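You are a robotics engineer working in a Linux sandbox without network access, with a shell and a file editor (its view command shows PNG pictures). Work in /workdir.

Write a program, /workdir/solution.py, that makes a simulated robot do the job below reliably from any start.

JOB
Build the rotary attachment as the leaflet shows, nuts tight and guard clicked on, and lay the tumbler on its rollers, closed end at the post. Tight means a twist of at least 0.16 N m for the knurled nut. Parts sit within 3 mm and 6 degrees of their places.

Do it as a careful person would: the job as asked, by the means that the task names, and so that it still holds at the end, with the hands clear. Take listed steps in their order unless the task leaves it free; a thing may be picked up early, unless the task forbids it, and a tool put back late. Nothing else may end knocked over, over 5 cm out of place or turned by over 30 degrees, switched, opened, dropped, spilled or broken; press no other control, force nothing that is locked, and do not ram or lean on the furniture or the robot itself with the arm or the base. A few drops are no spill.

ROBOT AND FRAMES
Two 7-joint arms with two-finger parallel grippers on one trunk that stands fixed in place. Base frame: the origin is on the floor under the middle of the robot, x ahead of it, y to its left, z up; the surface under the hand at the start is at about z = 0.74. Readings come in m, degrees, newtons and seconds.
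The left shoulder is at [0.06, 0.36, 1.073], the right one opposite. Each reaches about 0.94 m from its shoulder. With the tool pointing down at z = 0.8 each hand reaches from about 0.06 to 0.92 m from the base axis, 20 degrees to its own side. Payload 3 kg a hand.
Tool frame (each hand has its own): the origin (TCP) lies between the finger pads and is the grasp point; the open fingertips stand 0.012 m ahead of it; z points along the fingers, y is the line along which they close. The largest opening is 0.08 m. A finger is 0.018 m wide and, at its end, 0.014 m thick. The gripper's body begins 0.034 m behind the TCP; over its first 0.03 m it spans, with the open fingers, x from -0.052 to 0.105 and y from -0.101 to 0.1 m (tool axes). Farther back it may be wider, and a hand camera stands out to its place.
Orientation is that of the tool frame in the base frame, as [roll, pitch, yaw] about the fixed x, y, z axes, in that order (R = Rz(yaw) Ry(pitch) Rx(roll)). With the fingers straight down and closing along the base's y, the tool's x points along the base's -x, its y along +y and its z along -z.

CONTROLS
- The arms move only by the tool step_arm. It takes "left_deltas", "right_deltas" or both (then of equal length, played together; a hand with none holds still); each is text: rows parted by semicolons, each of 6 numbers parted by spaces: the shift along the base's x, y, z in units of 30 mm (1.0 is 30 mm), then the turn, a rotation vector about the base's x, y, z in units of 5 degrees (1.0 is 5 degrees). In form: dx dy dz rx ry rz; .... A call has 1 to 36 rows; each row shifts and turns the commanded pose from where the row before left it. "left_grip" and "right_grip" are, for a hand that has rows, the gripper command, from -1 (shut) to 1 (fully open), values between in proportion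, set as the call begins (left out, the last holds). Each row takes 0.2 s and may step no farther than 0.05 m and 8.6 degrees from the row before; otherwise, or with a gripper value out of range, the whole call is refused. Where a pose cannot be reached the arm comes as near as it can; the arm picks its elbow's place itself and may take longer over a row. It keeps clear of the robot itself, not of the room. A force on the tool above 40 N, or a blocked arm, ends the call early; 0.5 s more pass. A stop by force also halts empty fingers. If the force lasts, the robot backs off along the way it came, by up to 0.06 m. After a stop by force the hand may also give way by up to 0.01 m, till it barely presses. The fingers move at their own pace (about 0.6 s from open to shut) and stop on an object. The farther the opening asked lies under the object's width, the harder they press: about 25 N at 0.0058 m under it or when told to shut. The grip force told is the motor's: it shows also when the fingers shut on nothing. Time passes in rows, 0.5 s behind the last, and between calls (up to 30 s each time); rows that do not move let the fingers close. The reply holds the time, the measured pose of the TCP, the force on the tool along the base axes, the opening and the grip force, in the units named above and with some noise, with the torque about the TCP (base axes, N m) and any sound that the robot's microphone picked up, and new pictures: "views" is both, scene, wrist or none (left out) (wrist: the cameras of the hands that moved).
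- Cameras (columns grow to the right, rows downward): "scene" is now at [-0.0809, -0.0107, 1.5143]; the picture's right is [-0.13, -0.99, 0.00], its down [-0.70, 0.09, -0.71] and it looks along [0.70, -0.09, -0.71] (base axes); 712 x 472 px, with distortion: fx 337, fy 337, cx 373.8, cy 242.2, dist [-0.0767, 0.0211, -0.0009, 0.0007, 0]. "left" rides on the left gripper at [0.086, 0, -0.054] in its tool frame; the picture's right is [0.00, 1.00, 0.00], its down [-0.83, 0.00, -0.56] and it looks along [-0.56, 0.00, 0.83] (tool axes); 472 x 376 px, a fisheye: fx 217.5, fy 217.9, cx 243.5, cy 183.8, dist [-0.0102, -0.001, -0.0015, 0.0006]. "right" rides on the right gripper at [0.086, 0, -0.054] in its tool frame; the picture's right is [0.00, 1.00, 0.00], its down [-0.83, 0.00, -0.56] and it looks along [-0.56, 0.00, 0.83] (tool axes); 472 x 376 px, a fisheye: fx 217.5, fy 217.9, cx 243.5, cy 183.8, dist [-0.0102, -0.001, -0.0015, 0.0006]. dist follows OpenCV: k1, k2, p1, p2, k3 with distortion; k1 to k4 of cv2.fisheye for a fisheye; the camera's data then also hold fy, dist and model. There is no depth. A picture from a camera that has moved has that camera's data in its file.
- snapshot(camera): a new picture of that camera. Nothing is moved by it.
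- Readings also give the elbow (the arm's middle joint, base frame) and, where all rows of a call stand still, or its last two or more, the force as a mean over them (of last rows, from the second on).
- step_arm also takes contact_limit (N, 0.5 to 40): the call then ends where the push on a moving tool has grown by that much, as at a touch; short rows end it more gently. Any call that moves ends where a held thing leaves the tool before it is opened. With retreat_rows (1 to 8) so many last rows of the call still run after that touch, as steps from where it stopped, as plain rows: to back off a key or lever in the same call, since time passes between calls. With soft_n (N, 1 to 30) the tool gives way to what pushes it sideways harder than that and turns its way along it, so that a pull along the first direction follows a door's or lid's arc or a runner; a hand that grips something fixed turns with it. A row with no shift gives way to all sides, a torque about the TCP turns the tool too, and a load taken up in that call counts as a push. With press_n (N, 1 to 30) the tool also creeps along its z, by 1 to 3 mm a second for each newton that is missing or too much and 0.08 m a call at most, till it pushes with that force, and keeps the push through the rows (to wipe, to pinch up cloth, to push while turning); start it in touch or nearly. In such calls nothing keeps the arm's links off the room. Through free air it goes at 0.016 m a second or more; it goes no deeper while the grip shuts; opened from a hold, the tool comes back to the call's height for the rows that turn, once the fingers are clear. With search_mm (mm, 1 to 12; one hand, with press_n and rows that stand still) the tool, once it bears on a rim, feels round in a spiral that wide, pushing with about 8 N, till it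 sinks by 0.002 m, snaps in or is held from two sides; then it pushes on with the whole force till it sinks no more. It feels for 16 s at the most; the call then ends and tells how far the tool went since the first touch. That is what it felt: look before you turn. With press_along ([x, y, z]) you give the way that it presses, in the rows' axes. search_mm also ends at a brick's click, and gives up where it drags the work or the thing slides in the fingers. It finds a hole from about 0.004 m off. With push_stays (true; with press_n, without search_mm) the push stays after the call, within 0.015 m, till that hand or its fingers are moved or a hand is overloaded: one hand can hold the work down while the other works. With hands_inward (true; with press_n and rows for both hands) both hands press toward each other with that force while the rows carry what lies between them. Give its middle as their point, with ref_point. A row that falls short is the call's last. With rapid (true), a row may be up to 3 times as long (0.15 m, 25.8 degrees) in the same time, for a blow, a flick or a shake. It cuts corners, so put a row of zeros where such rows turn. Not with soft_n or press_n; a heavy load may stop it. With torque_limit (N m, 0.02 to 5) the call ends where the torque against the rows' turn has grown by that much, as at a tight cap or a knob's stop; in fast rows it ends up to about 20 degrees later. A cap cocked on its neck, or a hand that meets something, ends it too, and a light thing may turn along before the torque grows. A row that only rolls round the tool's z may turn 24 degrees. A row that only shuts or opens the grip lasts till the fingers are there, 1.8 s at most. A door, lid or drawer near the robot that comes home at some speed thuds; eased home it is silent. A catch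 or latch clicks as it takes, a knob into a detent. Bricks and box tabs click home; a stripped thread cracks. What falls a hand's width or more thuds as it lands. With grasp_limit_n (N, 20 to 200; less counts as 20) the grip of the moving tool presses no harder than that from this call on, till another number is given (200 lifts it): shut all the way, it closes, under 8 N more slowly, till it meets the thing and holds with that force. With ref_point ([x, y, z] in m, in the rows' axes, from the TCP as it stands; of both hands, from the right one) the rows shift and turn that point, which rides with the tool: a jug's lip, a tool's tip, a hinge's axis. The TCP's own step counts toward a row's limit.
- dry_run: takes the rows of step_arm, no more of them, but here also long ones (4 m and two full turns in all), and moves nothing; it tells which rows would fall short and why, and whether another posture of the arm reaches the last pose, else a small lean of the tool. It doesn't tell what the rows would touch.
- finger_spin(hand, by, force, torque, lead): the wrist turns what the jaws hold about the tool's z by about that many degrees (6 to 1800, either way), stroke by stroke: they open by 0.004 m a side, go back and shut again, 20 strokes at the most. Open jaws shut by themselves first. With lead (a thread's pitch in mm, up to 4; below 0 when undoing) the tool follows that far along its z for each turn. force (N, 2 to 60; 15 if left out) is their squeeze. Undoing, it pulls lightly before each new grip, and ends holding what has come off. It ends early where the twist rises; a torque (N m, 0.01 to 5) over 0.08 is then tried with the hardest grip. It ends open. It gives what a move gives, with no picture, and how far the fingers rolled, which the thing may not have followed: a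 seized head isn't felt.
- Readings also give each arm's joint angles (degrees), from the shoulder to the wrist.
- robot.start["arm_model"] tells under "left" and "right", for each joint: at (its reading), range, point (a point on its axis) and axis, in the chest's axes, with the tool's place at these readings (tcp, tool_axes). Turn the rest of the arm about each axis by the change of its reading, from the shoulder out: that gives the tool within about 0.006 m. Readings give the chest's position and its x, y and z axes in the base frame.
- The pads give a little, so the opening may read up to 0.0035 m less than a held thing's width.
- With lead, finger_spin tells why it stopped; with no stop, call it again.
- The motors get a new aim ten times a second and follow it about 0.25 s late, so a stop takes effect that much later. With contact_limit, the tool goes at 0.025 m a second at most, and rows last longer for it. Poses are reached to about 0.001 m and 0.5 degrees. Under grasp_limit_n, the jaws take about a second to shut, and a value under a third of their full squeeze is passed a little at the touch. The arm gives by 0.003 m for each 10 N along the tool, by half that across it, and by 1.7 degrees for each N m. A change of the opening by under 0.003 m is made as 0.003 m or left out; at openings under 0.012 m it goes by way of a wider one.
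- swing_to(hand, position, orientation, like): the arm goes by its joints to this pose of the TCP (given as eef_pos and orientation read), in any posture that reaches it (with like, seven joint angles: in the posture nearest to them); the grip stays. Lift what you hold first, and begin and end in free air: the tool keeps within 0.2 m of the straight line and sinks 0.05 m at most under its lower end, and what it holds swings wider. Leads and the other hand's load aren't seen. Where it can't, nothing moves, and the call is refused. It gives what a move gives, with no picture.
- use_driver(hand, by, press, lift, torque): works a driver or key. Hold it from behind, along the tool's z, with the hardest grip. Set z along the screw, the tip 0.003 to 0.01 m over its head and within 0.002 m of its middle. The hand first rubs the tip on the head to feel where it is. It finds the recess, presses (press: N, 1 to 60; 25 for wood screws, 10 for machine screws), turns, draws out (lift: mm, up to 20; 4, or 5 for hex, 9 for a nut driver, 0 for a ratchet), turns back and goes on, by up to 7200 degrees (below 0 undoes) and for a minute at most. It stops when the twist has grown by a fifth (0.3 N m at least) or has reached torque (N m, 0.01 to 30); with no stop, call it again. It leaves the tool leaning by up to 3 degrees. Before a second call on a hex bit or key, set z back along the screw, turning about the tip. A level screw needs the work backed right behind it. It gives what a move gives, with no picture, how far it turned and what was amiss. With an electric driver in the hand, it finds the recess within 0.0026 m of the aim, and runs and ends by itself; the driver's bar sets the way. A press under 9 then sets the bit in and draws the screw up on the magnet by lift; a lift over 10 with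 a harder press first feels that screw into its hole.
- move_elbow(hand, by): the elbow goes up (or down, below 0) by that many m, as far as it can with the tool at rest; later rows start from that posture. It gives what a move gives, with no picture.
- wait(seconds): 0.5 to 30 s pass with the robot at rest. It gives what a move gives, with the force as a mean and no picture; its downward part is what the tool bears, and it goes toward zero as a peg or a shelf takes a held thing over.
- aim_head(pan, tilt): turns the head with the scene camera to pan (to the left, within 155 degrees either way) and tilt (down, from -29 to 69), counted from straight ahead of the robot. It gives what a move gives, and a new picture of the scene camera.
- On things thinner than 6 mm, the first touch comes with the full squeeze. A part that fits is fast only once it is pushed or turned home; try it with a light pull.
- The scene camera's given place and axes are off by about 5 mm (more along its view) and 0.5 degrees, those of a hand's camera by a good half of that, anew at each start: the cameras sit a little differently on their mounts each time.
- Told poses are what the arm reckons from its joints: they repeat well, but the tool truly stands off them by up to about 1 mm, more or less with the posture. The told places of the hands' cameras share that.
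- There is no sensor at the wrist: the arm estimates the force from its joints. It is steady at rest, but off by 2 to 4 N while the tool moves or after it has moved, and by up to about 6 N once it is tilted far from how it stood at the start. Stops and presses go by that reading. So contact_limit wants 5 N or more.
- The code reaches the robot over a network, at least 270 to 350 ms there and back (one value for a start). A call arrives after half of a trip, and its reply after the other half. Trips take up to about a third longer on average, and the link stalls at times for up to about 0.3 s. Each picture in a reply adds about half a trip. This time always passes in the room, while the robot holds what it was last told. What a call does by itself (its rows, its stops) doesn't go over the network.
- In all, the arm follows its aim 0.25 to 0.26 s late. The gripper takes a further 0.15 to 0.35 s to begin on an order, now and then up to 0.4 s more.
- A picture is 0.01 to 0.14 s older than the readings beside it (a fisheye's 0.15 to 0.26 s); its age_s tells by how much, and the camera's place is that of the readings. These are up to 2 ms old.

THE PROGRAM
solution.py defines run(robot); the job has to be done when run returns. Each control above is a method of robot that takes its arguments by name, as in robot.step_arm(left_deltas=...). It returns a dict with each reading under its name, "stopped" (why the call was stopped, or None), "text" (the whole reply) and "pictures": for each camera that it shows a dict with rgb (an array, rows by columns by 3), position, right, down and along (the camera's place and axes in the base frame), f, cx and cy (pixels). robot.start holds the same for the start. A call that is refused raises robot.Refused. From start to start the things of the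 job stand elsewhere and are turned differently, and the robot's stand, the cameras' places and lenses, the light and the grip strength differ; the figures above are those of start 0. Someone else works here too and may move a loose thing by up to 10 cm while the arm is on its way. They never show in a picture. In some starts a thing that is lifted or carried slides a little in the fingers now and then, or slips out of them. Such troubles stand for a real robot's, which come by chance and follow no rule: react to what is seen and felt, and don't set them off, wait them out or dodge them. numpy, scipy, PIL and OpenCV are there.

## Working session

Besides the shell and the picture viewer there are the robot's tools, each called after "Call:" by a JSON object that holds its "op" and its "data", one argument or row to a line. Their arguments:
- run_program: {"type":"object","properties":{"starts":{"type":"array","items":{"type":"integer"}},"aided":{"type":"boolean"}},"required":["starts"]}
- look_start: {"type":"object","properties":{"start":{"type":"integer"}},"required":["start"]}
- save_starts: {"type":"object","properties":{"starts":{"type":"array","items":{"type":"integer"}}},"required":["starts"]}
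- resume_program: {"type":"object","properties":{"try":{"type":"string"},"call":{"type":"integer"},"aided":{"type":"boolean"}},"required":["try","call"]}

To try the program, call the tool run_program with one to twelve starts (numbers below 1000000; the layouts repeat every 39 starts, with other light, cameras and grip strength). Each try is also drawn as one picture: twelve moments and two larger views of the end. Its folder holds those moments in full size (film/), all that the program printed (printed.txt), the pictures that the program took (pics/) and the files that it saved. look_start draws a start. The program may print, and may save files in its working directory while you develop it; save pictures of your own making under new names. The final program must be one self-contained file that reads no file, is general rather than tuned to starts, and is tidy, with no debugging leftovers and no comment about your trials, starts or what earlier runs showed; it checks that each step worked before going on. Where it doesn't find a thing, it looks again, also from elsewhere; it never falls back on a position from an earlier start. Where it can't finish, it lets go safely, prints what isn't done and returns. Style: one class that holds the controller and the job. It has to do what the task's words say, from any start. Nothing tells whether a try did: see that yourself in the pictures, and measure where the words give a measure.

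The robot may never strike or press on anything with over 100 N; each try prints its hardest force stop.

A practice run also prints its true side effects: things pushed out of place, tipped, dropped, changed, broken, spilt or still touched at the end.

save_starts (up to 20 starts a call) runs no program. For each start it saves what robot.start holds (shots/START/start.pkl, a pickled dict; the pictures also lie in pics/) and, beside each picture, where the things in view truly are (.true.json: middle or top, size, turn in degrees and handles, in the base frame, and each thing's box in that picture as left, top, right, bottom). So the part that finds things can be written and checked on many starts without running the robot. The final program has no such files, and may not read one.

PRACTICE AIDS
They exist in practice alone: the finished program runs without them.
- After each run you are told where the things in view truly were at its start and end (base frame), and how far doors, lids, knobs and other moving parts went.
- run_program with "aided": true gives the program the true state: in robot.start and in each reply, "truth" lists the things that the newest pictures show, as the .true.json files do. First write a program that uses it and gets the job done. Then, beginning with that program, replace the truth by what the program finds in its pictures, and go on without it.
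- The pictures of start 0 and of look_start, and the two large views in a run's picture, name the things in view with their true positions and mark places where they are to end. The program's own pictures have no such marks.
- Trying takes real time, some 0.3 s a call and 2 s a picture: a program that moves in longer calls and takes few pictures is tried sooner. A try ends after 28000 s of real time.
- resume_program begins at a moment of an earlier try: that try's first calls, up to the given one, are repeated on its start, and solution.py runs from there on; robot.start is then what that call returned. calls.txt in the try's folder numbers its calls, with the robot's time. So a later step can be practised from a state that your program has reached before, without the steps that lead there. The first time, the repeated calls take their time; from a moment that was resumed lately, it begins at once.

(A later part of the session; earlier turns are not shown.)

```bash
cd /workdir && cat parts/c_vision.py
```

```text
# ------------------------------------------------------------------------------------------ vision

# Mean and spread of log(red / green), log(blue / green) and log brightness, against the hand's grey.
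COLOURS = {
    'blue': ((-0.30, 0.54, -0.25), (0.14, 0.20, 0.7)), 'brass': ((0.31, -0.40, -0.15), (0.14, 0.19, 0.9)),
    'red': ((1.0, 0.06, -0.2), (0.45, 0.16, 0.7)), 'yellow': ((0.16, -1.0, 0.0), (0.14, 0.42, 0.7)),
    'green': ((-0.72, -0.40, -0.35), (0.32, 0.22, 0.7)), 'black': ((0.02, 0.01, -1.3), (0.14, 0.14, 0.7)),
    'dark': ((0.2, -0.1, -1.6), (0.7, 0.5, 0.7)), 'white': ((0.005, -0.04, 0.55), (0.06, 0.065, 0.6)),
    'steel': ((-0.02, 0.03, 0.15), (0.08, 0.14, 0.6)), 'mirror': ((-0.07, 0.07, -0.15), (0.1, 0.12, 0.45)),
    'table': ((-0.11, 0.085, 0.3), (0.06, 0.065, 0.7)), 'bench': ((-0.34, -0.15, 0.2), (0.1, 0.08, 0.7)),
}
STUFFS = list(COLOURS)
RESTING = (20 * MM, 20 * MM, 0.05 * MM, 0.0005, 0.0005, 0.4)
ASKEW = (20 * MM, 20 * MM, 4 * MM, 0.3, 0.3, 0.4)
AS_TAKEN = (2 * MM, 0.2 * MM, 0.15 * MM, 0.001, 0.001, 0.002)
SLID = (2 * MM, 0.2 * MM, 3 * MM, 0.001, 0.001, 0.002)
SWUNG = (2 * MM, 0.2 * MM, 3 * MM, 0.002, 0.1, 0.002)
MOUNTING = (4 * MM, 4 * MM, 5 * MM, 0.008, 0.008, 0.008)
ARM_ERROR = (0.6 * MM, 0.6 * MM, 0.6 * MM, 0.0015, 0.0015, 0.0015)
NEAR_SPANS = (12, 8, 5, 3, 1.5)
PAD_BACK, PAD_TIP, PAD_THICK = -8, 9, 10
PAD_CENTRE = 3 * MM
CONVINCING, CERTAIN = 0.5, 0.6


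def lens_of(picture):
    return Record(f=np.array([picture['f'], picture['fy']]), centre=np.array([picture['cx'], picture['cy']]),
                  k=np.array(picture['dist'], float))


def bend(lens, off_axis):
    """The fisheye's ratio of the radius in the picture to the angle from its axis."""
    a2, k = np.minimum(off_axis * off_axis, 2.5), lens.k
    return 1 + a2 * (k[0] + a2 * (k[1] + a2 * (k[2] + a2 * k[3])))


def camera_of(picture, tool):
    """A hand camera: its place on the tool as told, and the error of that, which calibration finds."""
    u, _, v = np.linalg.svd(np.array([picture['right'], picture['down'], picture['along']], float).T)
    return Record(mount=inverse(tool) @ frame(picture['position'], u @ v), error=np.eye(4))


def eye_of(view):
    return view.tool @ view.camera.mount @ view.camera.error


def project(view, points):
    eye = eye_of(view)
    q = (points - eye[:3, 3]) @ eye[:3, :3]
    r = np.hypot(q[..., 0], q[..., 1]) + 1e-12
    off_axis = np.arctan2(r, q[..., 2])
    return q[..., :2] * (off_axis * bend(view.lens, off_axis) / r)[..., None] * view.lens.f + view.lens.centre


def rays_of(view, pixels):
    flat = (pixels - view.lens.centre) / view.lens.f
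    radius = np.linalg.norm(flat, axis=-1, keepdims=True) + 1e-12
    off_axis = radius
    for _ in range(3):
        off_axis = radius / bend(view.lens, off_axis)
    return np.concatenate([flat / radius * np.sin(off_axis), np.cos(off_axis)], -1) @ eye_of(view)[:3, :3].T


def sample(image, pixels):
    """Bilinear values of an image at pixel positions of any shape; zero outside it."""
    flat = np.asarray(pixels, np.float32).reshape(-1, 2)
    size = len(flat)
    flat = np.concatenate([flat, np.zeros((256 - size % 256, 2), np.float32)]).reshape(-1, 256, 2)
    values = cv2.remap(image, flat, None, cv2.INTER_LINEAR, borderMode=cv2.BORDER_CONSTANT)
    return values.reshape((-1,) + image.shape[2:])[:size].reshape(np.shape(pixels)[:-1] + image.shape[2:])


def view_of(picture, camera, tool, opening):
    """A hand camera's picture made ready for use. Its lowest rows show the hand, which gives the grey."""
    rgb = np.asarray(picture['rgb'], np.float32)
    height, width = rgb.shape[:2]
    lens = lens_of(picture)
    grey = np.median(rgb[-30:-5, width // 3:2 * width // 3].reshape(-1, 3), 0)
    even = cv2.GaussianBlur(rgb / np.maximum(grey, 5), (0, 0), 0.7)
    logs = np.log(even + 0.1)
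    tone = np.stack([logs[..., 0] - logs[..., 1], logs[..., 2] - logs[..., 1], np.log(even.mean(2) + 0.1)])
    inside = cv2.erode((cv2.medianBlur(rgb.max(2), 5) > 0.08 * grey.mean()).astype(np.uint8), np.ones((3, 3)))
    field = np.zeros((height, width), np.uint8)
    cv2.fillConvexPoly(field, cv2.convexHull(cv2.findNonZero(inside)), 1)
    field = cv2.erode(field, np.ones((11, 11)), borderValue=0)
    field[int(lens.centre[1] + 0.60 * lens.f[1]):] = 0
    return Record(lens=lens, camera=camera, tool=tool, error=np.eye(4), opening=opening,
                  shade=np.sqrt(even), tone=tone, field=field.astype(np.float32), likeness={}, floor=None)


def likeness(view, stuff):
    """How much each pixel looks like a stuff, from 0 to 1."""
    if stuff not in view.likeness:
        mean, spread = (np.array(v, np.float32)[:, None, None] for v in COLOURS[stuff])
        far = (((view.tone - mean) / spread) ** 2).sum(0)
        view.likeness[stuff] = 1 / (1 + (far / 1.8) ** 3)
    return view.likeness[stuff]


def covered(view, placed, margin):
    """The pixels that (shape, pose) pairs cover, widened by some pixels."""
    mask = np.zeros(view.field.shape, np.uint8)
    for shape, pose in placed:
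        for solid in shape:
            pixels = project(view, carry(pose, skin([solid], max(solid.half.max() / 4, 3 * MM))))
            pixels = pixels[np.linalg.norm(pixels - view.lens.centre, axis=1) < 1.6 * view.lens.f[0]]
            if len(pixels) > 2:
                cv2.fillConvexPoly(mask, cv2.convexHull(np.round(pixels).astype(np.int32)), 1)
    return cv2.dilate(mask, np.ones((2 * margin + 1,) * 2)).astype(np.float32)


def open_field(view):
    """The pixels that show the room and not the hand."""
    return view.field * (1 - covered(view, [(fingers(view.opening, 2), view.tool)], 3))


def unclaimed(view, known):
    """The pixels that show neither the hand nor a known thing, save those on which others may lie."""
    return open_field(view) * (1 - covered(view, [(t.kind.shape, t.pose) for t in known if t.kind not in (BASE, TRAY, CRADLE)], 1))


def outline(view, thing, others):
    """The edges of a thing that a view should show: points, pixels, normals and the stuff on both sides."""
    eye, pose = eye_of(view)[:3, 3], thing.pose
    pixel = np.linalg.norm(middle(thing) - eye) / view.lens.f[0]
    points, tangents = creases(thing.kind.shape, carry(inverse(pose), eye), 2.2 * pixel)
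    points, tangents = carry(pose, points), tangents @ pose[:3, :3].T
    pixels = project(view, points)
    keep = sample(view.field, pixels) > 0.99
    if keep.sum() < 8:
        return None
    points, tangents, pixels = points[keep], tangents[keep], pixels[keep]
    runs = (project(view, points + 0.1 * pixel * tangents) - pixels) * 10
    normals = unit(runs)[:, ::-1] * [-1, 1]
    placed = [(thing.kind.shape, pose), (fingers(view.opening, 1.5), view.tool)]
    solids = gather(placed + [(other.kind.shape, other.pose) for other in others if other is not thing])
    index, distance, face = cast(solids, eye, rays_of(view, np.vstack([pixels - 0.1 * normals, pixels + 0.1 * normals])))
    stuff = np.where(index >= 0, solids.stuff[index], 'table').reshape(2, -1)
    owner = np.where(index >= 0, solids.owner[index], -1).reshape(2, -1)
    distance, face = distance.reshape(2, -1), face.reshape(2, -1, 3)
    near = distance.argmin(0), np.arange(len(points))
    grazing = np.abs((face[near] * unit(points - eye)).sum(1)) < 0.3
    keep = np.abs(distance[near] - np.linalg.norm(points - eye, axis=1)) < np.where(grazing, 12 * MM, 1.5 * MM)
    keep &= (owner == 0).any(0)
    keep &= (stuff[0] != stuff[1]) | ((face[0] * face[1]).sum(1) < 0.7) | (np.ptp(distance, axis=0) > 3 * MM)
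    keep &= (owner[near] != 1) & ~((stuff == 'hand').any(0) & (stuff == 'black').any(0))
    if keep.sum() < 8:
        return None
    stuff[stuff == 'hand'] = 'black'
    contrast = np.where(stuff[0] == stuff[1], 0.3, np.where(np.isin(stuff, ('mirror', 'table')).all(0), 0.2, 1))
    weights = np.minimum(1, np.linalg.norm(runs, axis=1)) * contrast
    return Record(points=points[keep], pixels=pixels[keep], normals=normals[keep], stuff=stuff[:, keep],
                  own=(owner == 0)[:, keep], weights=weights[keep])


def edge_offsets(view, edges, span):
    """How far along its normal each expected edge lies in the picture, and how well it fits there."""
    steps = np.arange(-math.ceil(span) - 2, math.ceil(span) + 2.1, 0.5)
    lines = edges.pixels[:, None] + steps[:, None] * edges.normals[:, None]
    shade = sample(view.shade, lines)
    slope = np.linalg.norm(shade[:, 5:-3] - shade[:, 3:-5], axis=2)
    drop = np.zeros((2,) + slope.shape, np.float32)
    inner = np.zeros_like(drop)
    for stuff in np.unique(edges.stuff):
        like = sample(likeness(view, stuff), lines)
        for side, (here, there) in enumerate(((like[:, :-8], like[:, 8:]), (like[:, 8:], like[:, :-8]))):
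            rows = edges.stuff[side] == stuff
            drop[side, rows], inner[side, rows] = (here - there)[rows], here[rows]
    border = edges.stuff[0] != edges.stuff[1]
    own = (inner * edges.own[..., None]).max(0)
    colour = np.where(border[:, None], (0.3 + 0.7 * np.clip(1.5 * drop.max(0), 0, 1)) * (0.3 + 0.7 * own), 0.6 * inner.min(0))
    steps = steps[4:-4]
    crest = (slope >= np.roll(slope, 1, 1)) & (slope >= np.roll(slope, -1, 1))
    crest[:, [0, -1]] = False
    merit = crest * colour * slope / (slope + 0.025)
    best = (merit * (0.4 + slope) * np.exp(-0.5 * (steps / span) ** 2)).argmax(1).clip(1, len(steps) - 2)
    rows = np.arange(len(best))
    a, b, c = (slope[rows, best + i] for i in (-1, 0, 1))
    return steps[best] + 0.25 * np.clip((a - c) / np.minimum(a - 2 * b + c, -1e-6), -1, 1), merit[rows, best]


def pad_edges(view):
    """The outer edges of the finger pads, which tie a camera to its tool."""
    back, tip, thick, half = PAD_BACK, PAD_TIP, PAD_THICK, 8.8
    lines = np.array([[(-half, thick, back), (half, thick, back)], [(half, thick, back), (half, thick, tip)],
                      [(half, thick, tip), (half, 1, tip)]]) * MM + view.opening / 2 * Y
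    lines = carry(view.tool, np.vstack([lines, lines[:, ::-1] * [1, -1, 1]]))
    runs = np.repeat(lines[:, 1] - lines[:, 0], 8, 0)
    points = np.repeat(lines[:, 0], 8, 0) + np.tile(np.linspace(0.15, 0.85, 8), 6)[:, None] * runs
    pixels = project(view, points)
    normals = unit(project(view, points + 0.01 * runs) - pixels)[:, ::-1] * [-1, 1]
    return Record(points=points, pixels=pixels, normals=normals, stuff=np.repeat([['black'], ['table']], 48, 1),
                  own=np.repeat([[True], [False]], 48, 1), weights=np.ones(48))


def nudge(step):
    return frame(step[:3], cv2.Rodrigues(step[3:])[0])


def fit(things, views, others, spreads, spans=(6, 4, 2.5, 1.5), axes=np.eye(3), cameras=()):
    """Moves things until their edges lie on the pictures'; given cameras move on their mounts, and the arms a little.

    Each thing is held to its first pose by six spreads (shifts and turns along the given axes).
    Afterwards it has a quality from 0 to 1 and the number of edge points that were in view.
    """
    bodies = [*things, *cameras, *(views if cameras else ())]
    slots = {id(body): slice(6 * i, 6 * i + 6) for i, body in enumerate(bodies)}
    spreads = list(spreads) + [MOUNTING] * len(cameras)
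    stiffness = 1 / np.concatenate(spreads + [ARM_ERROR] * (len(bodies) - len(spreads))) ** 2
    drift = np.zeros(len(stiffness))
    for body in bodies[len(things):]:
        drift[slots[id(body)]] = np.r_[body.error[:3, 3], rotvec(body.error[:3, :3])]
    for span in spans:
        rows = []
        for thing, view in itertools.product(things + [None] * bool(cameras), views):
            edges = outline(view, thing, others) if thing else pad_edges(view)
            if edges is None:
                continue
            offset, merit = edge_offsets(view, edges, span)
            nudged = project(view, edges.points + 1e-5 * np.eye(3)[:, None]) - edges.pixels
            pull = (nudged * edges.normals).sum(2).T / 1e-5
            movers = [(thing, frame(middle(thing), axes), 1), (view, view.tool, -1)] if thing else []
            table = np.zeros((len(offset), len(drift)))
            for body, origin, sign in movers + [(view.camera, eye_of(view), -1)]:
                if id(body) in slots:
                    lever = np.cross(edges.points - origin[:3, 3], pull)
                    table[:, slots[id(body)]] = sign * np.hstack([pull @ origin[:3, :3], lever @ origin[:3, :3]])
            rows.append((table, offset, merit, edges.weights, np.full(len(offset), id(thing))))
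        if not rows:
            for thing in things:
                thing.quality, thing.support = 0, 0
            return
        table, offset, merit, share, owner = map(np.concatenate, zip(*rows))
        step = np.zeros(len(drift))
        for width in (span, span / 2, span / 3):
            weight = share * merit / (1 + ((offset - table @ step) / width) ** 2) / max(1, span / 2) ** 2
            normal = table.T @ (table * weight[:, None]) + np.diag(stiffness)
            step = np.linalg.solve(normal, table.T @ (weight * offset) - stiffness * drift)
        drift += step
        match = np.minimum(1, merit / 0.4) * np.exp(-0.5 * ((offset - table @ step) / 1.1) ** 2)
        for thing in things:
            origin, mine = frame(middle(thing), axes), owner == id(thing)
            thing.pose = origin @ nudge(step[slots[id(thing)]]) @ inverse(origin) @ thing.pose
            thing.support = share[mine].sum()
            thing.quality = (share * match)[mine].sum() / (thing.support + 6)
        for body in bodies[len(things):]:
            body.error = body.error @ nudge(step[slots[id(body)]])
        for view in views if cameras else ():
            view.tool = view.tool @ nudge(step[slots[id(view)]])


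def pinched(thing, taken, view, others):
    """The best fit of a held thing, which may have slid down or swung between the pads since it was taken in a given pose."""
    axes, pads, best = view.tool[:3, :3] @ thing.axes, carry(view.tool, PAD_CENTRE * Z), Record(merit=-1)
    downs, swinging = (0, 6 * MM, 12 * MM), 0.13 if thing.kind.radius > 0.04 else 0.25
    ways = [(AS_TAKEN, 0, 0, 0)] + [(SLID, 0.07, 0, down) for down in downs]
    ways += [(SWUNG, swinging, turn, down) for turn in (0, 12, -12, 25, -25) for down in downs]
    kind = Record(shape=thing.kind.shape, middle=carry(inverse(taken), PAD_CENTRE * Z))
    for spreads, doubt, turn, down in ways:
        pose = shifted(turned(view.tool @ taken, rot(axes[:, 1], turn), pads), -down * axes[:, 2])
        guess = Record(kind=kind, taken=taken, pose=pose)
        fit([guess], [view], others, [spreads], NEAR_SPANS, axes)
        across, _, up = (middle(guess) - pads) @ axes / MM
        guess.merit = guess.quality - doubt - np.clip(0.02 * (abs(across) - 2), 0, 0.1) - np.clip(0.04 * (up - 1.5), 0, 0.1)
        best = max(best, guess, key=lambda option: option.merit)
        if best.merit > 0.68 and spreads is SWUNG:
            break
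    return best


def outdoes(views, thing, rival, others):
    """Whether a look-alike pose beats the expected one: by its edges, on average and in sum, and by its colours."""
    gain = (thing.quality - 0.3) * thing.support - (rival.quality - 0.3) * rival.support
    if thing.quality < rival.quality + 0.04 or gain < 0.03 * max(thing.support, rival.support):
        return False
    placed, total, count = [(t.kind.shape, t.pose) for t in (thing, rival, *others)], 0, 20
    for view in views:
        pixels = 2.0 * np.argwhere((covered(view, placed[:2], 0) * open_field(view))[::2, ::2])[:, ::-1]
        stuffs = []
        for solids in (gather([own] + placed[2:]) for own in placed[:2]):
            index = cast(solids, eye_of(view)[:3, 3], rays_of(view, pixels))[0]
            stuffs.append(np.where(index >= 0, solids.stuff[index], 'table'))
        differ = stuffs[0] != stuffs[1]
        count += differ.sum()
        total += sum(side * sample(likeness(view, stuff), pixels[differ & (shown == stuff)]).sum()
                     for side, shown in zip(SIDES, stuffs) for stuff in set(shown[differ]))
    return total > 0.2 * count


def clearest(things):
    return max(things, key=lambda thing: thing.quality)


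def scan(kind, up, views, known, area, table_top=None):
    """Yields likely poses, best first, of a thing that rests with the given axis up inside ((x0, x1), (y0, y1))."""
    cell = 2 * MM if kind.radius < 0.1 else 3 * MM
    model = resting(kind, up, 0, (0, 0, 0)) if kind.sign is kind.shape else np.eye(4)
    half = int((kind.radius if kind.radius < 0.2 else 0.22) / cell) + 5
    ticks = np.arange(-half, half + 1) * cell
    heights, stuffs = from_above(kind.sign, model, ticks, ticks)
    shown = [stuff for stuff in kind.stuffs if (stuffs == stuff).sum() > 0.13 * (heights > 0).sum()] or [stuffs[half, half]]
    floor = np.stack(np.meshgrid(np.arange(*area[0], cell), np.arange(*area[1], cell), [TABLE], indexing='ij'), -1)[:, :, 0]
    for flat in known:
        if flat.kind in (BASE, TRAY):
            slab = flat.kind.sign[0]
            floor[gap([slab], carry(inverse(flat.pose), floor) + slab.pose[2, 3] * Z) < 0, 2] += slab.pose[2, 3] + slab.half[2]
    free = [unclaimed(view, known) for view in views]
    layers = []
    for stuff in shown:
        core = (stuffs == stuff).astype(np.float32)
        rim = widened(core, 4) - widened(core, 1)
        levels = [np.median(heights[core > 0]) - 2 * MM]
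        if all(solid.stuff in (stuff, 'dark') for solid in kind.sign):
            depths = from_above(kind.sign, frame(turn=rot(X, 180)) @ model, ticks, -ticks)[0]
            levels.append(2 * MM - np.median(depths[core > 0]))
        grid = floor + np.array(levels)[:, None, None, None] * Z
        votes, weights = np.full(floor.shape[:2], 0.0), np.full(floor.shape[:2], 0.05)
        for view, field in zip(views, free):
            pixels = project(view, grid)
            weight = sample(field, pixels).min(0) * (0.25 / np.linalg.norm(grid[0] - eye_of(view)[:3, 3], axis=2)) ** 2
            votes += weight * sample(likeness(view, stuff), pixels).min(0)
            weights += weight
        layers.append((((votes / weights) ** 2).astype(np.float32), core / core.sum() - 0.9 * rim / rim.sum()))
    steps = 1 if kind.round and abs(up[2]) > 0.9 else int(np.clip(kind.radius / (1.2 * MM), 16, 90))
    best, yaws = np.full(floor.shape[:2], -1, np.float32), np.zeros(floor.shape[:2])
    for yaw in np.arange(steps) * 360 / steps:
        warp = cv2.getRotationMatrix2D((half, half), yaw, 1)
        score, *more = (cv2.filter2D(evidence, -1, cv2.warpAffine(pattern, warp, pattern.shape), borderType=cv2.BORDER_CONSTANT)
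                        for evidence, pattern in layers)
        score = score * np.prod([0.3 + 0.7 * np.clip(other, 0, 1) for other in more], 0)
        yaws[score > best] = yaw
        best = np.maximum(best, score)
    if table_top is not None:
        best[~under(table_top, floor)] = -1
    lowest = max(0.06, 0.3 * best.max())
    while best.max() > lowest:
        i, j = np.unravel_index(best.argmax(), best.shape)
        pose = frame(floor[i, j], rot(Z, yaws[i, j])) @ model
        yield pose
        corners = (carry(pose, skin(kind.sign, 8 * MM))[:, 1::-1] - floor[0, 0, 1::-1]) / cell
        cv2.fillConvexPoly(best, cv2.convexHull(np.round(corners).astype(np.int32)), -1)
        cv2.circle(best, (int(j), int(i)), int(0.016 / cell), -1, -1)


def best_coloured(kind, guess, views, known):
    """The pose near a guess, with the same side up, in which a thing's surface has its colours in the views."""
    shifts = np.array([(x, y, 0) for x in range(-32, 33, 4) for y in range(-32, 33, 4)], np.float32) * MM
    inside = kind.core + 0.85 * (kind.skin[::len(kind.skin) // 90] - kind.core)
    fields, found = [unclaimed(view, known) for view in views], []
    for yaw in range(0, 360, 12):
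        pose, tallies = turned(guess, rot(Z, yaw), carry(guess, kind.core)), {}
        solids = gather([(kind.shape, pose)])
        for view, field in zip(views, fields):
            eye = eye_of(view)[:3, 3]
            rays = unit(carry(pose, inside) - eye)
            index, distance, _ = cast(solids, eye, rays)
            for stuff in set(solids.stuff[index[index >= 0]]) - {'dark'}:
                pixels = project(view, (eye + rays * distance[:, None])[(index >= 0) & (solids.stuff[index] == stuff)] + shifts[:, None])
                weight = sample(field, pixels) * (0.25 / distance.min()) ** 2
                tallies[stuff] = tallies.get(stuff, 0) + np.array([(weight * sample(likeness(view, stuff), pixels)).sum(1), weight.sum(1)])
        score = np.prod([0.1 + hits / (count + 2) for hits, count in tallies.values()], 0) ** (1 / len(tallies))
        found.append((score.max(), shifted(pose, shifts[score.argmax()])))
    return max(found, key=lambda option: option[0])[1]
```

```bash
cd /workdir && sed -n 1,250p parts/d_plan.py
```

```text
# ----------------------------------------------------------------------------- reach and clearance

DOWN = np.diag([-1.0, 1.0, -1.0])
REACH = 0.709
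WRIST_RADIUS = 0.06
AREA = ((0.42, 1.04), (-0.54, 0.58))
MAP_CORNER, MAP_SIZE = np.array([0.3, -0.7]), (850, 1450)
PUT_SPARE = 6 * MM
HOP_COST = 3.5


def pointing(yaw, lean):
    """A tool orientation: straight down with the camera toward the robot, leaned forward, then turned."""
    return rot(Z, yaw) @ rot(Y, -lean) @ DOWN


def posture(hand, tools):
    """For tool poses: the centres of the wrist and of the plate beside it, the wrist's distance from the shoulder and its roll."""
    shoulder = np.array([0.06, 0.36 * HANDS[hand], 1.073])
    along = tools[..., :3, 2]
    flange = tools[..., :3, 3] - 0.21 * along
    backward = unit(shoulder - flange)
    forearm = backward + 0.5 * Z
    offset = unit(forearm - (forearm * along).sum(-1, keepdims=True) * along)
    wrist = flange + 0.088 * offset
    roll = np.degrees(np.arctan2((offset * tools[..., :3, 1]).sum(-1), (offset * tools[..., :3, 0]).sum(-1)))
    bulges = np.stack([wrist, wrist + 0.08 * HANDS[hand] * np.cross(offset, along)], -2)
    return bulges, np.linalg.norm(wrist - shoulder, axis=-1), (roll * HANDS[hand] + 225) % 360 - 225


def blend(hand, a, b, pace=0.045):
    """Poses that ease from a to b, at most a pace apart, turning the way round that the last joint allows."""
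    tilts, yaws = [], []
    for pose in (a, b):
        tilt = swing(-Z, pose[:3, 2])
        upright = tilt.T @ pose[:3, :3]
        yaw = math.degrees(math.atan2(-upright[0, 1], upright[1, 1]))
        heading = math.degrees(math.atan2(pose[1, 3] - 0.36 * HANDS[hand], pose[0, 3] - 0.06))
        expected = heading + posture(hand, pose)[2] * HANDS[hand]
        tilts.append(rotvec(tilt))
        yaws.append(expected + (yaw - expected + 180) % 360 - 180)

    def at(t):
        tilt = cv2.Rodrigues(tilts[0] + t * (tilts[1] - tilts[0]))[0]
        return frame(a[:3, 3] + t * (b[:3, 3] - a[:3, 3]), tilt @ rot(Z, yaws[0] + t * (yaws[1] - yaws[0])) @ DOWN)

    turn = max(100 * math.degrees(np.linalg.norm(rotvec(at(t + 0.01)[:3, :3] @ at(t)[:3, :3].T))) for t in (0, 0.3, 0.5, 0.7, 1))
    count = math.ceil(1.5 * max(np.linalg.norm(b[:3, 3] - a[:3, 3]) / pace, turn / 8.2, 0.1))
    return [at(t * t * (3 - 2 * t)) for t in np.arange(1, count + 1) / count]


def way_out(tool):
    """The direction nearest to straight up in which the pads slide along what they hold."""
    return unit(Z - tool[2, 1] * tool[:3, 1])


def widened(heights, radius):
    return cv2.dilate(heights, cv2.getStructuringElement(cv2.MORPH_ELLIPSE, (2 * radius + 1,) * 2))


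def relief_of(things, strangers=None):
    """The height map of the table with these things on it."""
    heights = np.full(MAP_SIZE, TABLE, np.float32) if strangers is None else strangers.copy()
    for thing in things:
        key = np.round(thing.pose, 4).tobytes()
        if getattr(thing, 'relief', (None,))[0] != key:
            points = (carry(thing.pose, thing.kind.skin)[:, :2] - MAP_CORNER) / MM
            low = np.clip(points.min(0).astype(int), 0, np.array(MAP_SIZE) - 1)
            high = np.clip(points.max(0).astype(int) + 2, low + 1, MAP_SIZE)
            xs, ys = (MAP_CORNER[i] + np.arange(low[i], high[i]) * MM for i in (0, 1))
            thing.relief = key, low, from_above(thing.kind.shape, thing.pose, xs, ys)[0]
        _, (i, j), relief = thing.relief
        patch = heights[i:i + relief.shape[0], j:j + relief.shape[1]]
        np.maximum(patch, relief, out=patch)
    return heights


def cleared(strangers, thing):
    """A height map of unknown things, without what has turned out to be this thing."""
    strangers = strangers.copy()
    outline = (carry(thing.pose, thing.kind.skin)[:, 1::-1] - MAP_CORNER[::-1]) / MM
    hull = cv2.convexHull(outline.astype(np.int32))
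    cv2.fillConvexPoly(strangers, hull, TABLE)
    cv2.polylines(strangers, [hull], True, TABLE, 36)
    return strangers


def terrain(things, strangers):
    """That height map, widened by several margins, with the reach and the spare opening that plans may use."""
    heights = relief_of(things, strangers)
    near = widened(heights, 5)
    clear = widened(near, 7)
    return Record(bare=heights, close=widened(heights, 2), near=near, clear=clear, far=cv2.dilate(clear, np.ones((85, 85))),
                  slack=0, spare=10 * MM)


def tight(ground, slack=1):
    """The same ground with the least margins that will do."""
    near = ground.near if ground.slack else ground.close
    return Record(**{**vars(ground), 'close': ground.bare, 'near': near, 'slack': slack, 'spare': 4.5 * MM})


def levelled(kind, pose):
    """The nearest pose in which a thing has one of its resting sides down."""
    up = pose[2, :3]
    if kind.round and abs(up[2]) < 0.7:
        rest = unit(up * [1, 1, 0])
    else:
        rest = np.eye(3)[np.abs(up).argmax()] * np.sign(up[np.abs(up).argmax()])
    return turned(pose, swing(pose[:3, :3] @ rest, Z), carry(pose, kind.middle))


def settled(kind, pose, heights, eye):
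    """A pose slid along the line of sight until the thing bears on a height map."""
    points = carry(pose, kind.skin)
    floor = np.min([under(heights, points + 2 * MM * side) for side in (X, -X, Y, -Y)], 0)
    rises = floor - points[:, 2]
    rise = rises[rises < 12 * MM].max(initial=TABLE - points[:, 2].min())
    sight = carry(pose, kind.middle) - eye
    return shifted(pose, rise * sight / sight[2])


def locate(thing, views, others, spans, askew=True):
    """Fits a loose thing to the views: level on what it stands on, or askew if that matches clearly better."""
    kind = thing.kind
    heights, eye = relief_of(others), np.mean([eye_of(view)[:3, 3] for view in views], 0)
    free = Record(kind=kind, pose=thing.pose, quality=0)
    if askew or kind.loose:
        fit([free], views, others, [ASKEW], spans)
    best = Record(kind=kind, pose=settled(kind, levelled(kind, free.pose), heights, eye) if kind.seats else free.pose)
    fit([best], views, others, [RESTING], spans)
    distance, turn = mismatch(kind, best.pose, free.pose)
    if distance < 5 * MM and turn < 4:
        best.quality = max(best.quality, free.quality - 0.03)
    elif free.quality > best.quality + 0.04:
        best, bearing = free, settled(kind, free.pose, heights, eye)
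        if abs(bearing[2, 3] - free.pose[2, 3]) < 5 * MM:
            best.pose = bearing
    thing.pose, thing.quality, thing.support = best.pose, best.quality, best.support


def under(layer, points):
    """The values of a map under points."""
    i = np.clip((points[..., 0] - MAP_CORNER[0]) / MM + 0.5, 0, MAP_SIZE[0] - 1).astype(np.int32)
    j = np.clip((points[..., 1] - MAP_CORNER[1]) / MM + 0.5, 0, MAP_SIZE[1] - 1).astype(np.int32)
    return layer[i, j]


def headroom(heights, points):
    """How far the lowest of each set of points stands above a height map."""
    return (points[..., 2] - under(heights, points)).min(-1)


def spread_over(poses, points):
    """Points carried by each of many poses."""
    poses = np.asarray(poses, np.float32)
    return points.astype(np.float32) @ poses[:, :3, :3].transpose(0, 2, 1) + poses[:, None, :3, 3]


@lru_cache(None)
def hand_points(opening_mm):
    """Points on the fingers at an opening, and points on the rest of the hand."""
    body = np.vstack([skin(HAND_BODY[:-1], 10 * MM), skin(HAND_BODY[-1:], 18 * MM)])
    return skin(fingers(opening_mm * MM), 5.5 * MM), body[gap(HAND_BODY, body) > -MM]


def lowest(tools, opening):
    """The lowest height that the hand needs to itself in each tool pose."""
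    tips, body = ((tools[:, 2, :3] @ points.T).min(1) for points in hand_points(round(opening / MM)))
    return tools[:, 2, 3] + np.minimum(tips - MM, body - 3 * MM)


def lean_of(tools):
    return np.degrees(np.arccos(np.clip(-tools[..., 2, 2], -1, 1)))


def crowding(tools, opening, ground):
    """A cost for how near the hand comes to things in each tool pose; infinite where it would touch."""
    tips, body = hand_points(round(opening / MM))
    tips = spread_over(tools, tips)
    rows = np.nonzero(headroom(ground.close, tips) > (0.8 - ground.slack) * MM)[0]
    tips, body = tips[rows], spread_over(tools[rows], body)
    cost = np.full(len(tools), np.inf)
    cost[rows] = (0.7 * (headroom(ground.near, tips) < 2 * MM) + 0.2 * (headroom(ground.clear, tips) < 2 * MM)
                  + np.clip(1 - headroom(ground.clear, body) / (12 * MM), 0, 1.5))
    cost[rows[headroom(ground.near, body) < (2.5 - 1.5 * ground.slack) * MM]] = np.inf
    return cost


def rate(hand, tools, opening, ground):
    """A cost for each tool pose; infinite where the arm cannot take it or the hand would touch something."""
    (wrist, stretch, roll), lean = posture(hand, tools), lean_of(tools)
    able = (stretch < REACH + 4 * MM * ground.slack) & (stretch > 0.3) & (np.abs(roll + 45) < 153 + 6 * ground.slack)
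    able &= (lean < 68 + 6 * ground.slack) & (headroom(ground.far, wrist) > WRIST_RADIUS)
    cost = np.where(able, (lean / 30) ** 2 + (np.maximum(stretch - 0.68, 0) / 0.02) ** 2 + ((roll + 40) / 190) ** 4, np.inf)
    for rows in np.array_split(np.nonzero(able)[0], able.sum() // 300 + 1):
        cost[rows] += crowding(tools[rows], opening, ground)
    return cost


def grasps_of(kind):
    """The ways to hold a kind of thing: tool poses in its frame, with the widths and costs."""
    if not hasattr(kind, 'grasps'):
        pad = np.array([(x, 0, z) for x in range(-7, 8, 2) for z in range(-4, 11, 2)]) * MM
        found, bulk = [], [solid for solid in kind.shape if solid.half.min() > 0.5 * MM]
        for (point, axis, width, cost), sign in itertools.product(kind.pinches, (1,) if len(kind.turns) > 1 else SIDES):
            tips, body = hand_points(width + 6)
            body = body[body[:, 2] > -0.09]
            for lean, back in itertools.product(np.arange(-180, 180, 7.5), (0, 3, 6, 9)):
                along = rot(axis, lean) @ -(X if axis[2] else Z)
                tool = frame(np.array(point) * MM - (PAD_CENTRE + back * MM) * along,
                             np.array([np.cross(sign * axis, along), sign * axis, along]).T)
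                touch = (gap(bulk, carry(tool, pad + width * MM / 2 * Y)) < 0.5 * MM).mean()
                if touch > 0.14 and all(gap(bulk, carry(tool, points)).min() > room for points, room in ((tips, 1.5 * MM), (body, 3 * MM))):
                    found.append((tool, width * MM, cost + back / 8 + (0.12 / touch) ** 2))
        kind.grasps = Record(**dict(zip(('tool', 'width', 'cost'), map(np.array, zip(*found)))))
    return kind.grasps


def rough_grips(hand, thing, ground, count=10):
    """The best ways to get the pads round a thing, square to its faces or not: (cost, tool pose, width)."""
    kind, points = thing.kind, carry(thing.pose, thing.kind.skin).astype(np.float32)
    turns = [pointing(yaw, lean) @ rot(X, roll) for yaw in range(0, 360, 15) for lean in range(-60, 61, 15)
             for roll in (0, 15, -15, 30, -30)]
    centres = carry(thing.pose, np.unique([kind.middle] + [np.array(pinch[0]) * MM for pinch in kind.pinches], axis=0))
    found = []
    for centre, back in itertools.product(centres, (3 * MM, 8 * MM)):
        tools = np.array([frame(centre - back * turn[:, 2], turn) for turn in turns], np.float32)
        tools = tools[posture(hand, tools)[1] < REACH + 8 * MM]
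        near = points[np.linalg.norm(points - centre, axis=1) < 0.06]
        x, y, z = np.moveaxis((near - tools[:, None, :3, 3]) @ tools[:, :3, :3] - PAD_CENTRE * Z, -1, 0)
        quarters = np.array([(np.abs(x - a) < 4.5 * MM) & (np.abs(z - b) < 4.5 * MM)
                             for a in (4.5 * MM, -4.5 * MM) for b in (4.5 * MM, -4.5 * MM)])
        faces = np.array([np.where(quarters, side * y, -1).max(2) for side in SIDES])
        high, low = faces.max(1)
        uneven = np.minimum(faces.max(1, keepdims=True) - faces, 6 * MM).sum((0, 1)) / (8 * MM)
        tools[:, :3, 3] += ((high - low) / 2)[:, None] * tools[:, :3, 1]
        widths = np.ceil((high + low) / (3 * MM)) * 3 * MM
        for width in np.unique(widths[(widths > 8 * MM) & (widths < 0.07)]):
            rows = np.nonzero((widths == width) & (uneven < 4.5))[0]
            costs = rate(hand, tools[rows], width + 8 * MM, ground) + 2 * uneven[rows] + 4 * np.abs(tools[rows, 2, 1])
            found += [(cost, tools[row].astype(float), float(width)) for cost, row in zip(costs, rows) if cost < np.inf]
    clear = (grip for grip in sorted(found, key=lambda grip: grip[0])[:400] if gap(kind.shape, carry(
        inverse(thing.pose) @ grip[1], np.vstack(hand_points(round(grip[2] / MM) + 8)))).min() > 1.5 * MM)
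    return list(itertools.islice(clear, count))


def squared(kind, grip, width):
    """What a rough grip becomes as the pads turn the thing square to them at some width; None if no faces fit that."""
    pads = carry(grip, PAD_CENTRE * Z)
```

```bash
cd /workdir && sed -n 250,480p parts/d_plan.py
```

```text
    pads = carry(grip, PAD_CENTRE * Z)
    axes = [side * axis for _, axis, across, _ in kind.pinches for side in SIDES if -3.5 < width / MM - across < 2.5]
    if kind.round and axes:
        axes = [unit(grip[:3, 1] * [1, 1, 0])]
    if not axes:
        return None
    axis = max(axes, key=lambda axis: axis @ grip[:3, 1])
    centre = np.array(kind.pinches[0][0]) * MM * Z
    return shifted(turned(grip, swing(grip[:3, 1], axis), pads), axis * ((centre - pads) @ axis))


def alike(kind, pose):
    """The poses in which a thing looks the same as in this one."""
    if not kind.round:
        return pose @ kind.turns
    level = math.degrees(math.atan2(pose[2, 1], pose[2, 0])) if abs(pose[2, 2]) < 0.995 else 0
    return np.array([pose @ frame(turn=rot(Z, level + a)) for a in np.arange(0, 360, 15 if abs(pose[2, 2]) > 0.5 else 5)])


def eased(kind, pose, tools, opening):
    """Ways to let go of a thing so that it comes to rest in a pose, from the tool poses that hold it there; with costs.

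    Beside those poses, these are tipped toward upright as far as the thing still falls back onto the
    same side. All are raised a little where the hand would otherwise touch the floor.
    """
    points, core = carry(pose, kind.skin), carry(pose, kind.core)
    floor = points[:, 2].min()
    tools = np.tile(tools, (2, 1, 1))
    along = tools[:, :3, 2]
    foot = unit(along * [1, 1, 0]) @ (points[points[:, 2] < floor + 0.7 * MM] - core).T
    toppling = np.degrees(np.arctan2(np.minimum(foot.max(1), -foot.min(1)), core[2] - floor))
    tip = np.clip(np.minimum(np.maximum(0.6 * toppling, toppling - 12), lean_of(tools) - 20), 0, 48)
    tip[:len(tip) // 2] = 0
    turns = Rotation.from_rotvec(np.radians(tip)[:, None] * unit(np.cross(along, -Z))).as_matrix()
    tools[:, :3, 3] -= core
    tools[:, :3] = turns @ tools[:, :3]
    tools[:, :3, 3] += core
    tools[:, 2, 3] += floor - core[2] - (turns[:, 2] @ (points - core).T).min(1)
    drop = np.clip(floor - lowest(tools, opening), 0, np.where(toppling > 55, 45 * MM, 6 * MM))
    tools[:, 2, 3] += drop
    return tools, np.where(tip > 0, 1 + tip / 10, 0) + drop / (3 * MM)


def stances(kind, pose, grips, opening, slack, ease):
    """The tool poses in which grips hold a thing over a bare table: the grips' numbers, the poses and their costs."""
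    tools = alike(kind, pose)[None] @ grips[:, None]
    rows, tools = np.repeat(np.arange(len(grips)), tools.shape[1]), tools.reshape(-1, 4, 4)
    steep = tools[:, 2, 2] < (0.4 if ease else -0.25)
    if kind.round and not slack:
        steep &= np.abs(tools[:, 2, 1]) < 0.6
    rows, tools, costs = rows[steep], tools[steep], np.zeros(steep.sum())
    if ease and len(rows):
        rows, (tools, costs) = np.tile(rows, 2), eased(kind, pose, tools, opening)
    tilt = np.degrees(np.arcsin(np.clip(np.abs(tools[:, 2, 1]), 0, 1)))
    most = 12 if kind is TUMBLER else 47 if ease else 35 if slack else 8
    fit = (tilt < most) & (tools[:, 2, 2] < -0.25)
    fit[fit] = lowest(tools[fit], opening) > TABLE - (0.1 + 2 * slack) * MM
    return rows[fit], tools[fit], (costs + tilt / 15)[fit]


def holds(hand, kind, poses, grips, widths, spare, ground, known=0, ease=False, tries=None):
    """For poses of a thing that have the same side down, and for each grip: the least cost and the tool pose that has it.

    Costs known from the other end of the way are added. With tries, only so many likely grips of each width are rated.
    """
    costs, best = np.full((len(poses), len(grips)), np.inf), np.zeros((len(poses), len(grips), 4, 4), np.float32)
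    known, highest = known + np.zeros(len(grips)), max(poses, key=lambda pose: pose[2, 3])
    for width in np.unique(widths[np.isfinite(known)]):
        opening, chosen = min(width + spare, 0.08), np.nonzero((widths == width) & np.isfinite(known))[0]
        rows, tools, extra = stances(kind, highest, grips[chosen], opening, ground.slack, ease)
        rows, extra = chosen[rows], extra + known[chosen[rows]]
        sunk = lowest(tools, opening) < carry(highest, kind.skin)[:, 2].min() - 0.3 * MM
        likely = list(dict.fromkeys(rows[np.argsort(extra + (lean_of(tools) / 30) ** 2 + 4 * sunk)]))[:tries]
        rows, tools, extra = (column[np.isin(rows, likely)] for column in (rows, tools, extra))
        placed = (np.array(poses) @ inverse(highest))[:, None] @ tools
        rated = rate(hand, placed.reshape(-1, 4, 4), opening, ground).reshape(len(poses), -1) + extra
        for row in np.unique(rows[np.isfinite(rated).any(0)]):
            mine = np.nonzero(rows == row)[0]
            choice = np.arange(len(poses)), mine[rated[:, mine].argmin(1)]
            costs[:, row], best[:, row] = rated[choice], placed[choice]
    return costs, best


def hold(hand, kind, pose, grip, opening, ground):
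    """The best tool pose that holds a thing in this pose with this grip; None if there is none."""
    for margins in (ground, tight(ground)):
        costs, tools = holds(hand, kind, [pose], grip[None], np.array([opening]), 0, margins)
        if np.isfinite(costs[0, 0]):
            return tools[0, 0]
    return None


def free_spots(kind, up, ground, allowed, dislike, count=14):
    """Poses in which a thing can be set down on bare, level ground, in the least disliked places."""
    upright = abs(up[2]) > 0.9
    yaws = (0,) if upright and kind.round else range(0, 180 if upright and len(kind.turns) == 2 else 360, 30)
    models = np.array([resting(kind, up, yaw, (0, 0, 0)) for yaw in yaws])
    points = spread_over(models, skin(kind.shape, 9 * MM))
    places = np.array(list(itertools.product(np.arange(0.53, 0.92, 0.012), np.arange(-0.4, 0.52, 0.012), [0])))
    places = places[under(allowed, places)]
    chosen, poses = [], []
    for place in places[np.argsort(dislike(places))]:
        if len(chosen) < count and all(np.linalg.norm(place - other) > 0.04 for other in chosen):
            floor = under(ground.bare, points + place).min(1)
            level = (under(ground.clear, points + place).max(1) < floor + MM) & (floor < TABLE + 0.015)
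            level &= under(allowed, points + place).all(1)
            poses += [shifted(model, place + height * Z) for model, height in zip(models[level], floor[level])]
            chosen += [place] * int(level.any())
    return poses


def distance_from(point):
    """A dislike of places that grows with their distance from a point."""
    return lambda places: 3 * np.linalg.norm(places[..., :2] - point[:2], axis=-1)


def grasp_costs(hand, kind, poses, spare, ground, known=0, **options):
    """Costs and tool poses of all the grasps of a kind on a thing in some poses."""
    grasps = grasps_of(kind)
    return holds(hand, kind, poses, grasps.tool, grasps.width, spare, ground, known, **options)


def turning_cost(kind, pose):
    """What it costs to put a thing in straight from a pose: all but the long round ones are stood upright first."""
    return 2 * HOP_COST * (angle(pose[2, :3], Z) > 12 and (kind is NUT or not kind.round))


def stopovers(kind, ups, finals, ground, allowed, dislike, hops=1, most=np.inf):
    """Where a thing can be set down on its way: for each side that may point up, the best spots and their costs.

    The costs cover all that is left to do, in up to so many hops; finals tells for each hand what each
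    grasp costs at the goal.
    """
    sides = [Record(spots=np.array(spots), rest=np.inf, toll=HOP_COST + 3 * (up is not kind.rests[0]) + dislike(np.array(spots)[:, :3, 3]))
             for up in ups if (spots := free_spots(kind, up, ground, allowed, dislike))]
    onward, stops = finals, []
    for hop in range(hops):
        if hop:
            onward = {hand: np.min([(grasp_costs(hand, kind, spots, PUT_SPARE, ground, ease=True)[0] + costs[:, None]).min(0)
                                    for spots, costs in stops], 0) for hand in HANDS}
        stops = []
        for side in sides:
            for hand in HANDS:
                known = onward[hand] + grasps_of(kind).cost + (0 if hop else turning_cost(kind, side.spots[0]))
                side.rest = np.minimum(side.rest, grasp_costs(hand, kind, side.spots, ground.spare, ground, known, tries=12)[0].min(1))
            costs = np.minimum(side.rest, most) + side.toll
            best = np.argsort(costs)[:min(np.isfinite(costs).sum(), 40 if hop < hops - 1 else 90)]
            stops += [(side.spots[best], costs[best])] * (len(best) > 0)
        if not stops:
            break
    return stops


def cheapest(plans):
    return min(plans, key=lambda plan: plan.cost, default=Record(cost=np.inf))


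def dearer(plan, by):
    return Record(**{**vars(plan), 'cost': plan.cost + by})


def in_the_way(plan, height):
    """A map of where something of this height would hinder the hand in a plan's poses."""
    tools, spoiled = np.array(plan.tools), np.zeros(MAP_SIZE, np.uint8)
    points = spread_over(tools, np.vstack(hand_points(round(plan.width / MM) + 10))).reshape(-1, 3)
    for places, room, radius in ((points, 0.015, 20), (posture(plan.hand, tools)[0].reshape(-1, 3), 0.065, 80)):
        for cell in (places[places[:, 2] < height + room, 1::-1] - MAP_CORNER[::-1]) / MM:
            cv2.circle(spoiled, cell.astype(int).tolist(), radius, 1, -1)
    return spoiled > 0


def floor_votes(views, things, points):
    """For each point: how many views see past it at all, and how many see table, bench, tape or anything known."""
    votes = np.zeros(points.shape[:-1] + (5,), int)
    for view in views:
        if view.floor is None or view.floor[0] != len(things):
            floors = [likeness(view, 'table') > 0.4, likeness(view, 'bench') > 0.4, likeness(view, 'yellow') > 0.3]
            plain = np.max(floors + [covered(view, [(t.kind.shape, t.pose) for t in things], 3)], 0)
            plain = np.maximum(plain, cv2.dilate(floors[2].astype(np.float32), np.ones((5, 5))))
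            view.floor = len(things), np.array([open_field(view), *floors, plain], np.float32)
        pixels = project(view, points)
        seen = np.stack([sample(layer, pixels) > 0.5 for layer in view.floor[1]], -1)
        votes += seen & seen[..., :1] & (np.linalg.norm(points - eye_of(view)[:3, 3], axis=-1, keepdims=True) < 0.55)
    return np.moveaxis(votes, -1, 0)


def coarse_grid():
    xs, ys = (MAP_CORNER[i] + np.arange(2, MAP_SIZE[i], 4) * MM for i in (0, 1))
    return np.stack(np.meshgrid(xs, ys, [TABLE], indexing='ij'), -1)[:, :, 0]


def full_size(layer):
    return cv2.resize(layer, MAP_SIZE[::-1], interpolation=cv2.INTER_NEAREST)


def table_outlines(views, home):
    """Two maps: the robot's own desk around y = home, up to the neighbour's tape, and where any table top is."""
    grid, maps = coarse_grid(), []
    seen, table, bench, tape, _ = floor_votes(views, [], grid)
    for bare, rim in ((table, 11), (table + bench, 3)):
        bare = cv2.morphologyEx((bare > 0.6 * seen).astype(np.uint8), cv2.MORPH_OPEN, np.ones((5, 5)))
        top = np.zeros(bare.shape, np.uint8)
        cv2.fillConvexPoly(top, cv2.convexHull(cv2.findNonZero(bare)), 1)
        maps.append(cv2.erode(top, np.ones((rim, rim))))
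    length = np.convolve((tape > 0.5 * seen).sum(0), np.ones(3) / 3, 'same') * 4 * MM
    if length.max() > 0.15:
        border = grid[0, length.argmax(), 1]
        maps[0][(grid[..., 1] - border) * (border - home) > 0] = 0
    return [full_size(layer) > 0 for layer in maps]


def carve(views, things, desk, table_top):
    """A height map of whatever else stands on the table: the space through which the views do not see past.

    On the neighbour's table, whose things are as grey as it is, any doubt counts as an obstacle.
    """
    grid = coarse_grid()
    seen, table, bench, _, plain = floor_votes(views, things, grid)
    inner = cv2.erode(under(table_top, grid).astype(np.uint8), np.ones((11, 1))) > 0
    own = under(desk, grid)
    inner = np.where(own.any(0), own, inner)
    foreign = inner & ~own.any(0) & (table.sum(0) > bench.sum(0))
    standing = (inner & (seen > 1) & (plain == 0)) | (foreign & (plain < seen))
    standing = cv2.morphologyEx(standing.astype(np.uint8), cv2.MORPH_OPEN, np.ones((3, 3))) > 0
    heights = np.full(standing.shape, TABLE, np.float32)
    for level in np.arange(1, 20) * 0.01:
        heights[standing] = TABLE + level
        seen, *_, plain = floor_votes(views, things, grid[standing] + level * Z)
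        standing[standing] = ((seen > 0) & (plain == 0)) | (foreign[standing] & ((level < 0.045) | (plain < 0.5 * seen)))
    return full_size(heights)
```

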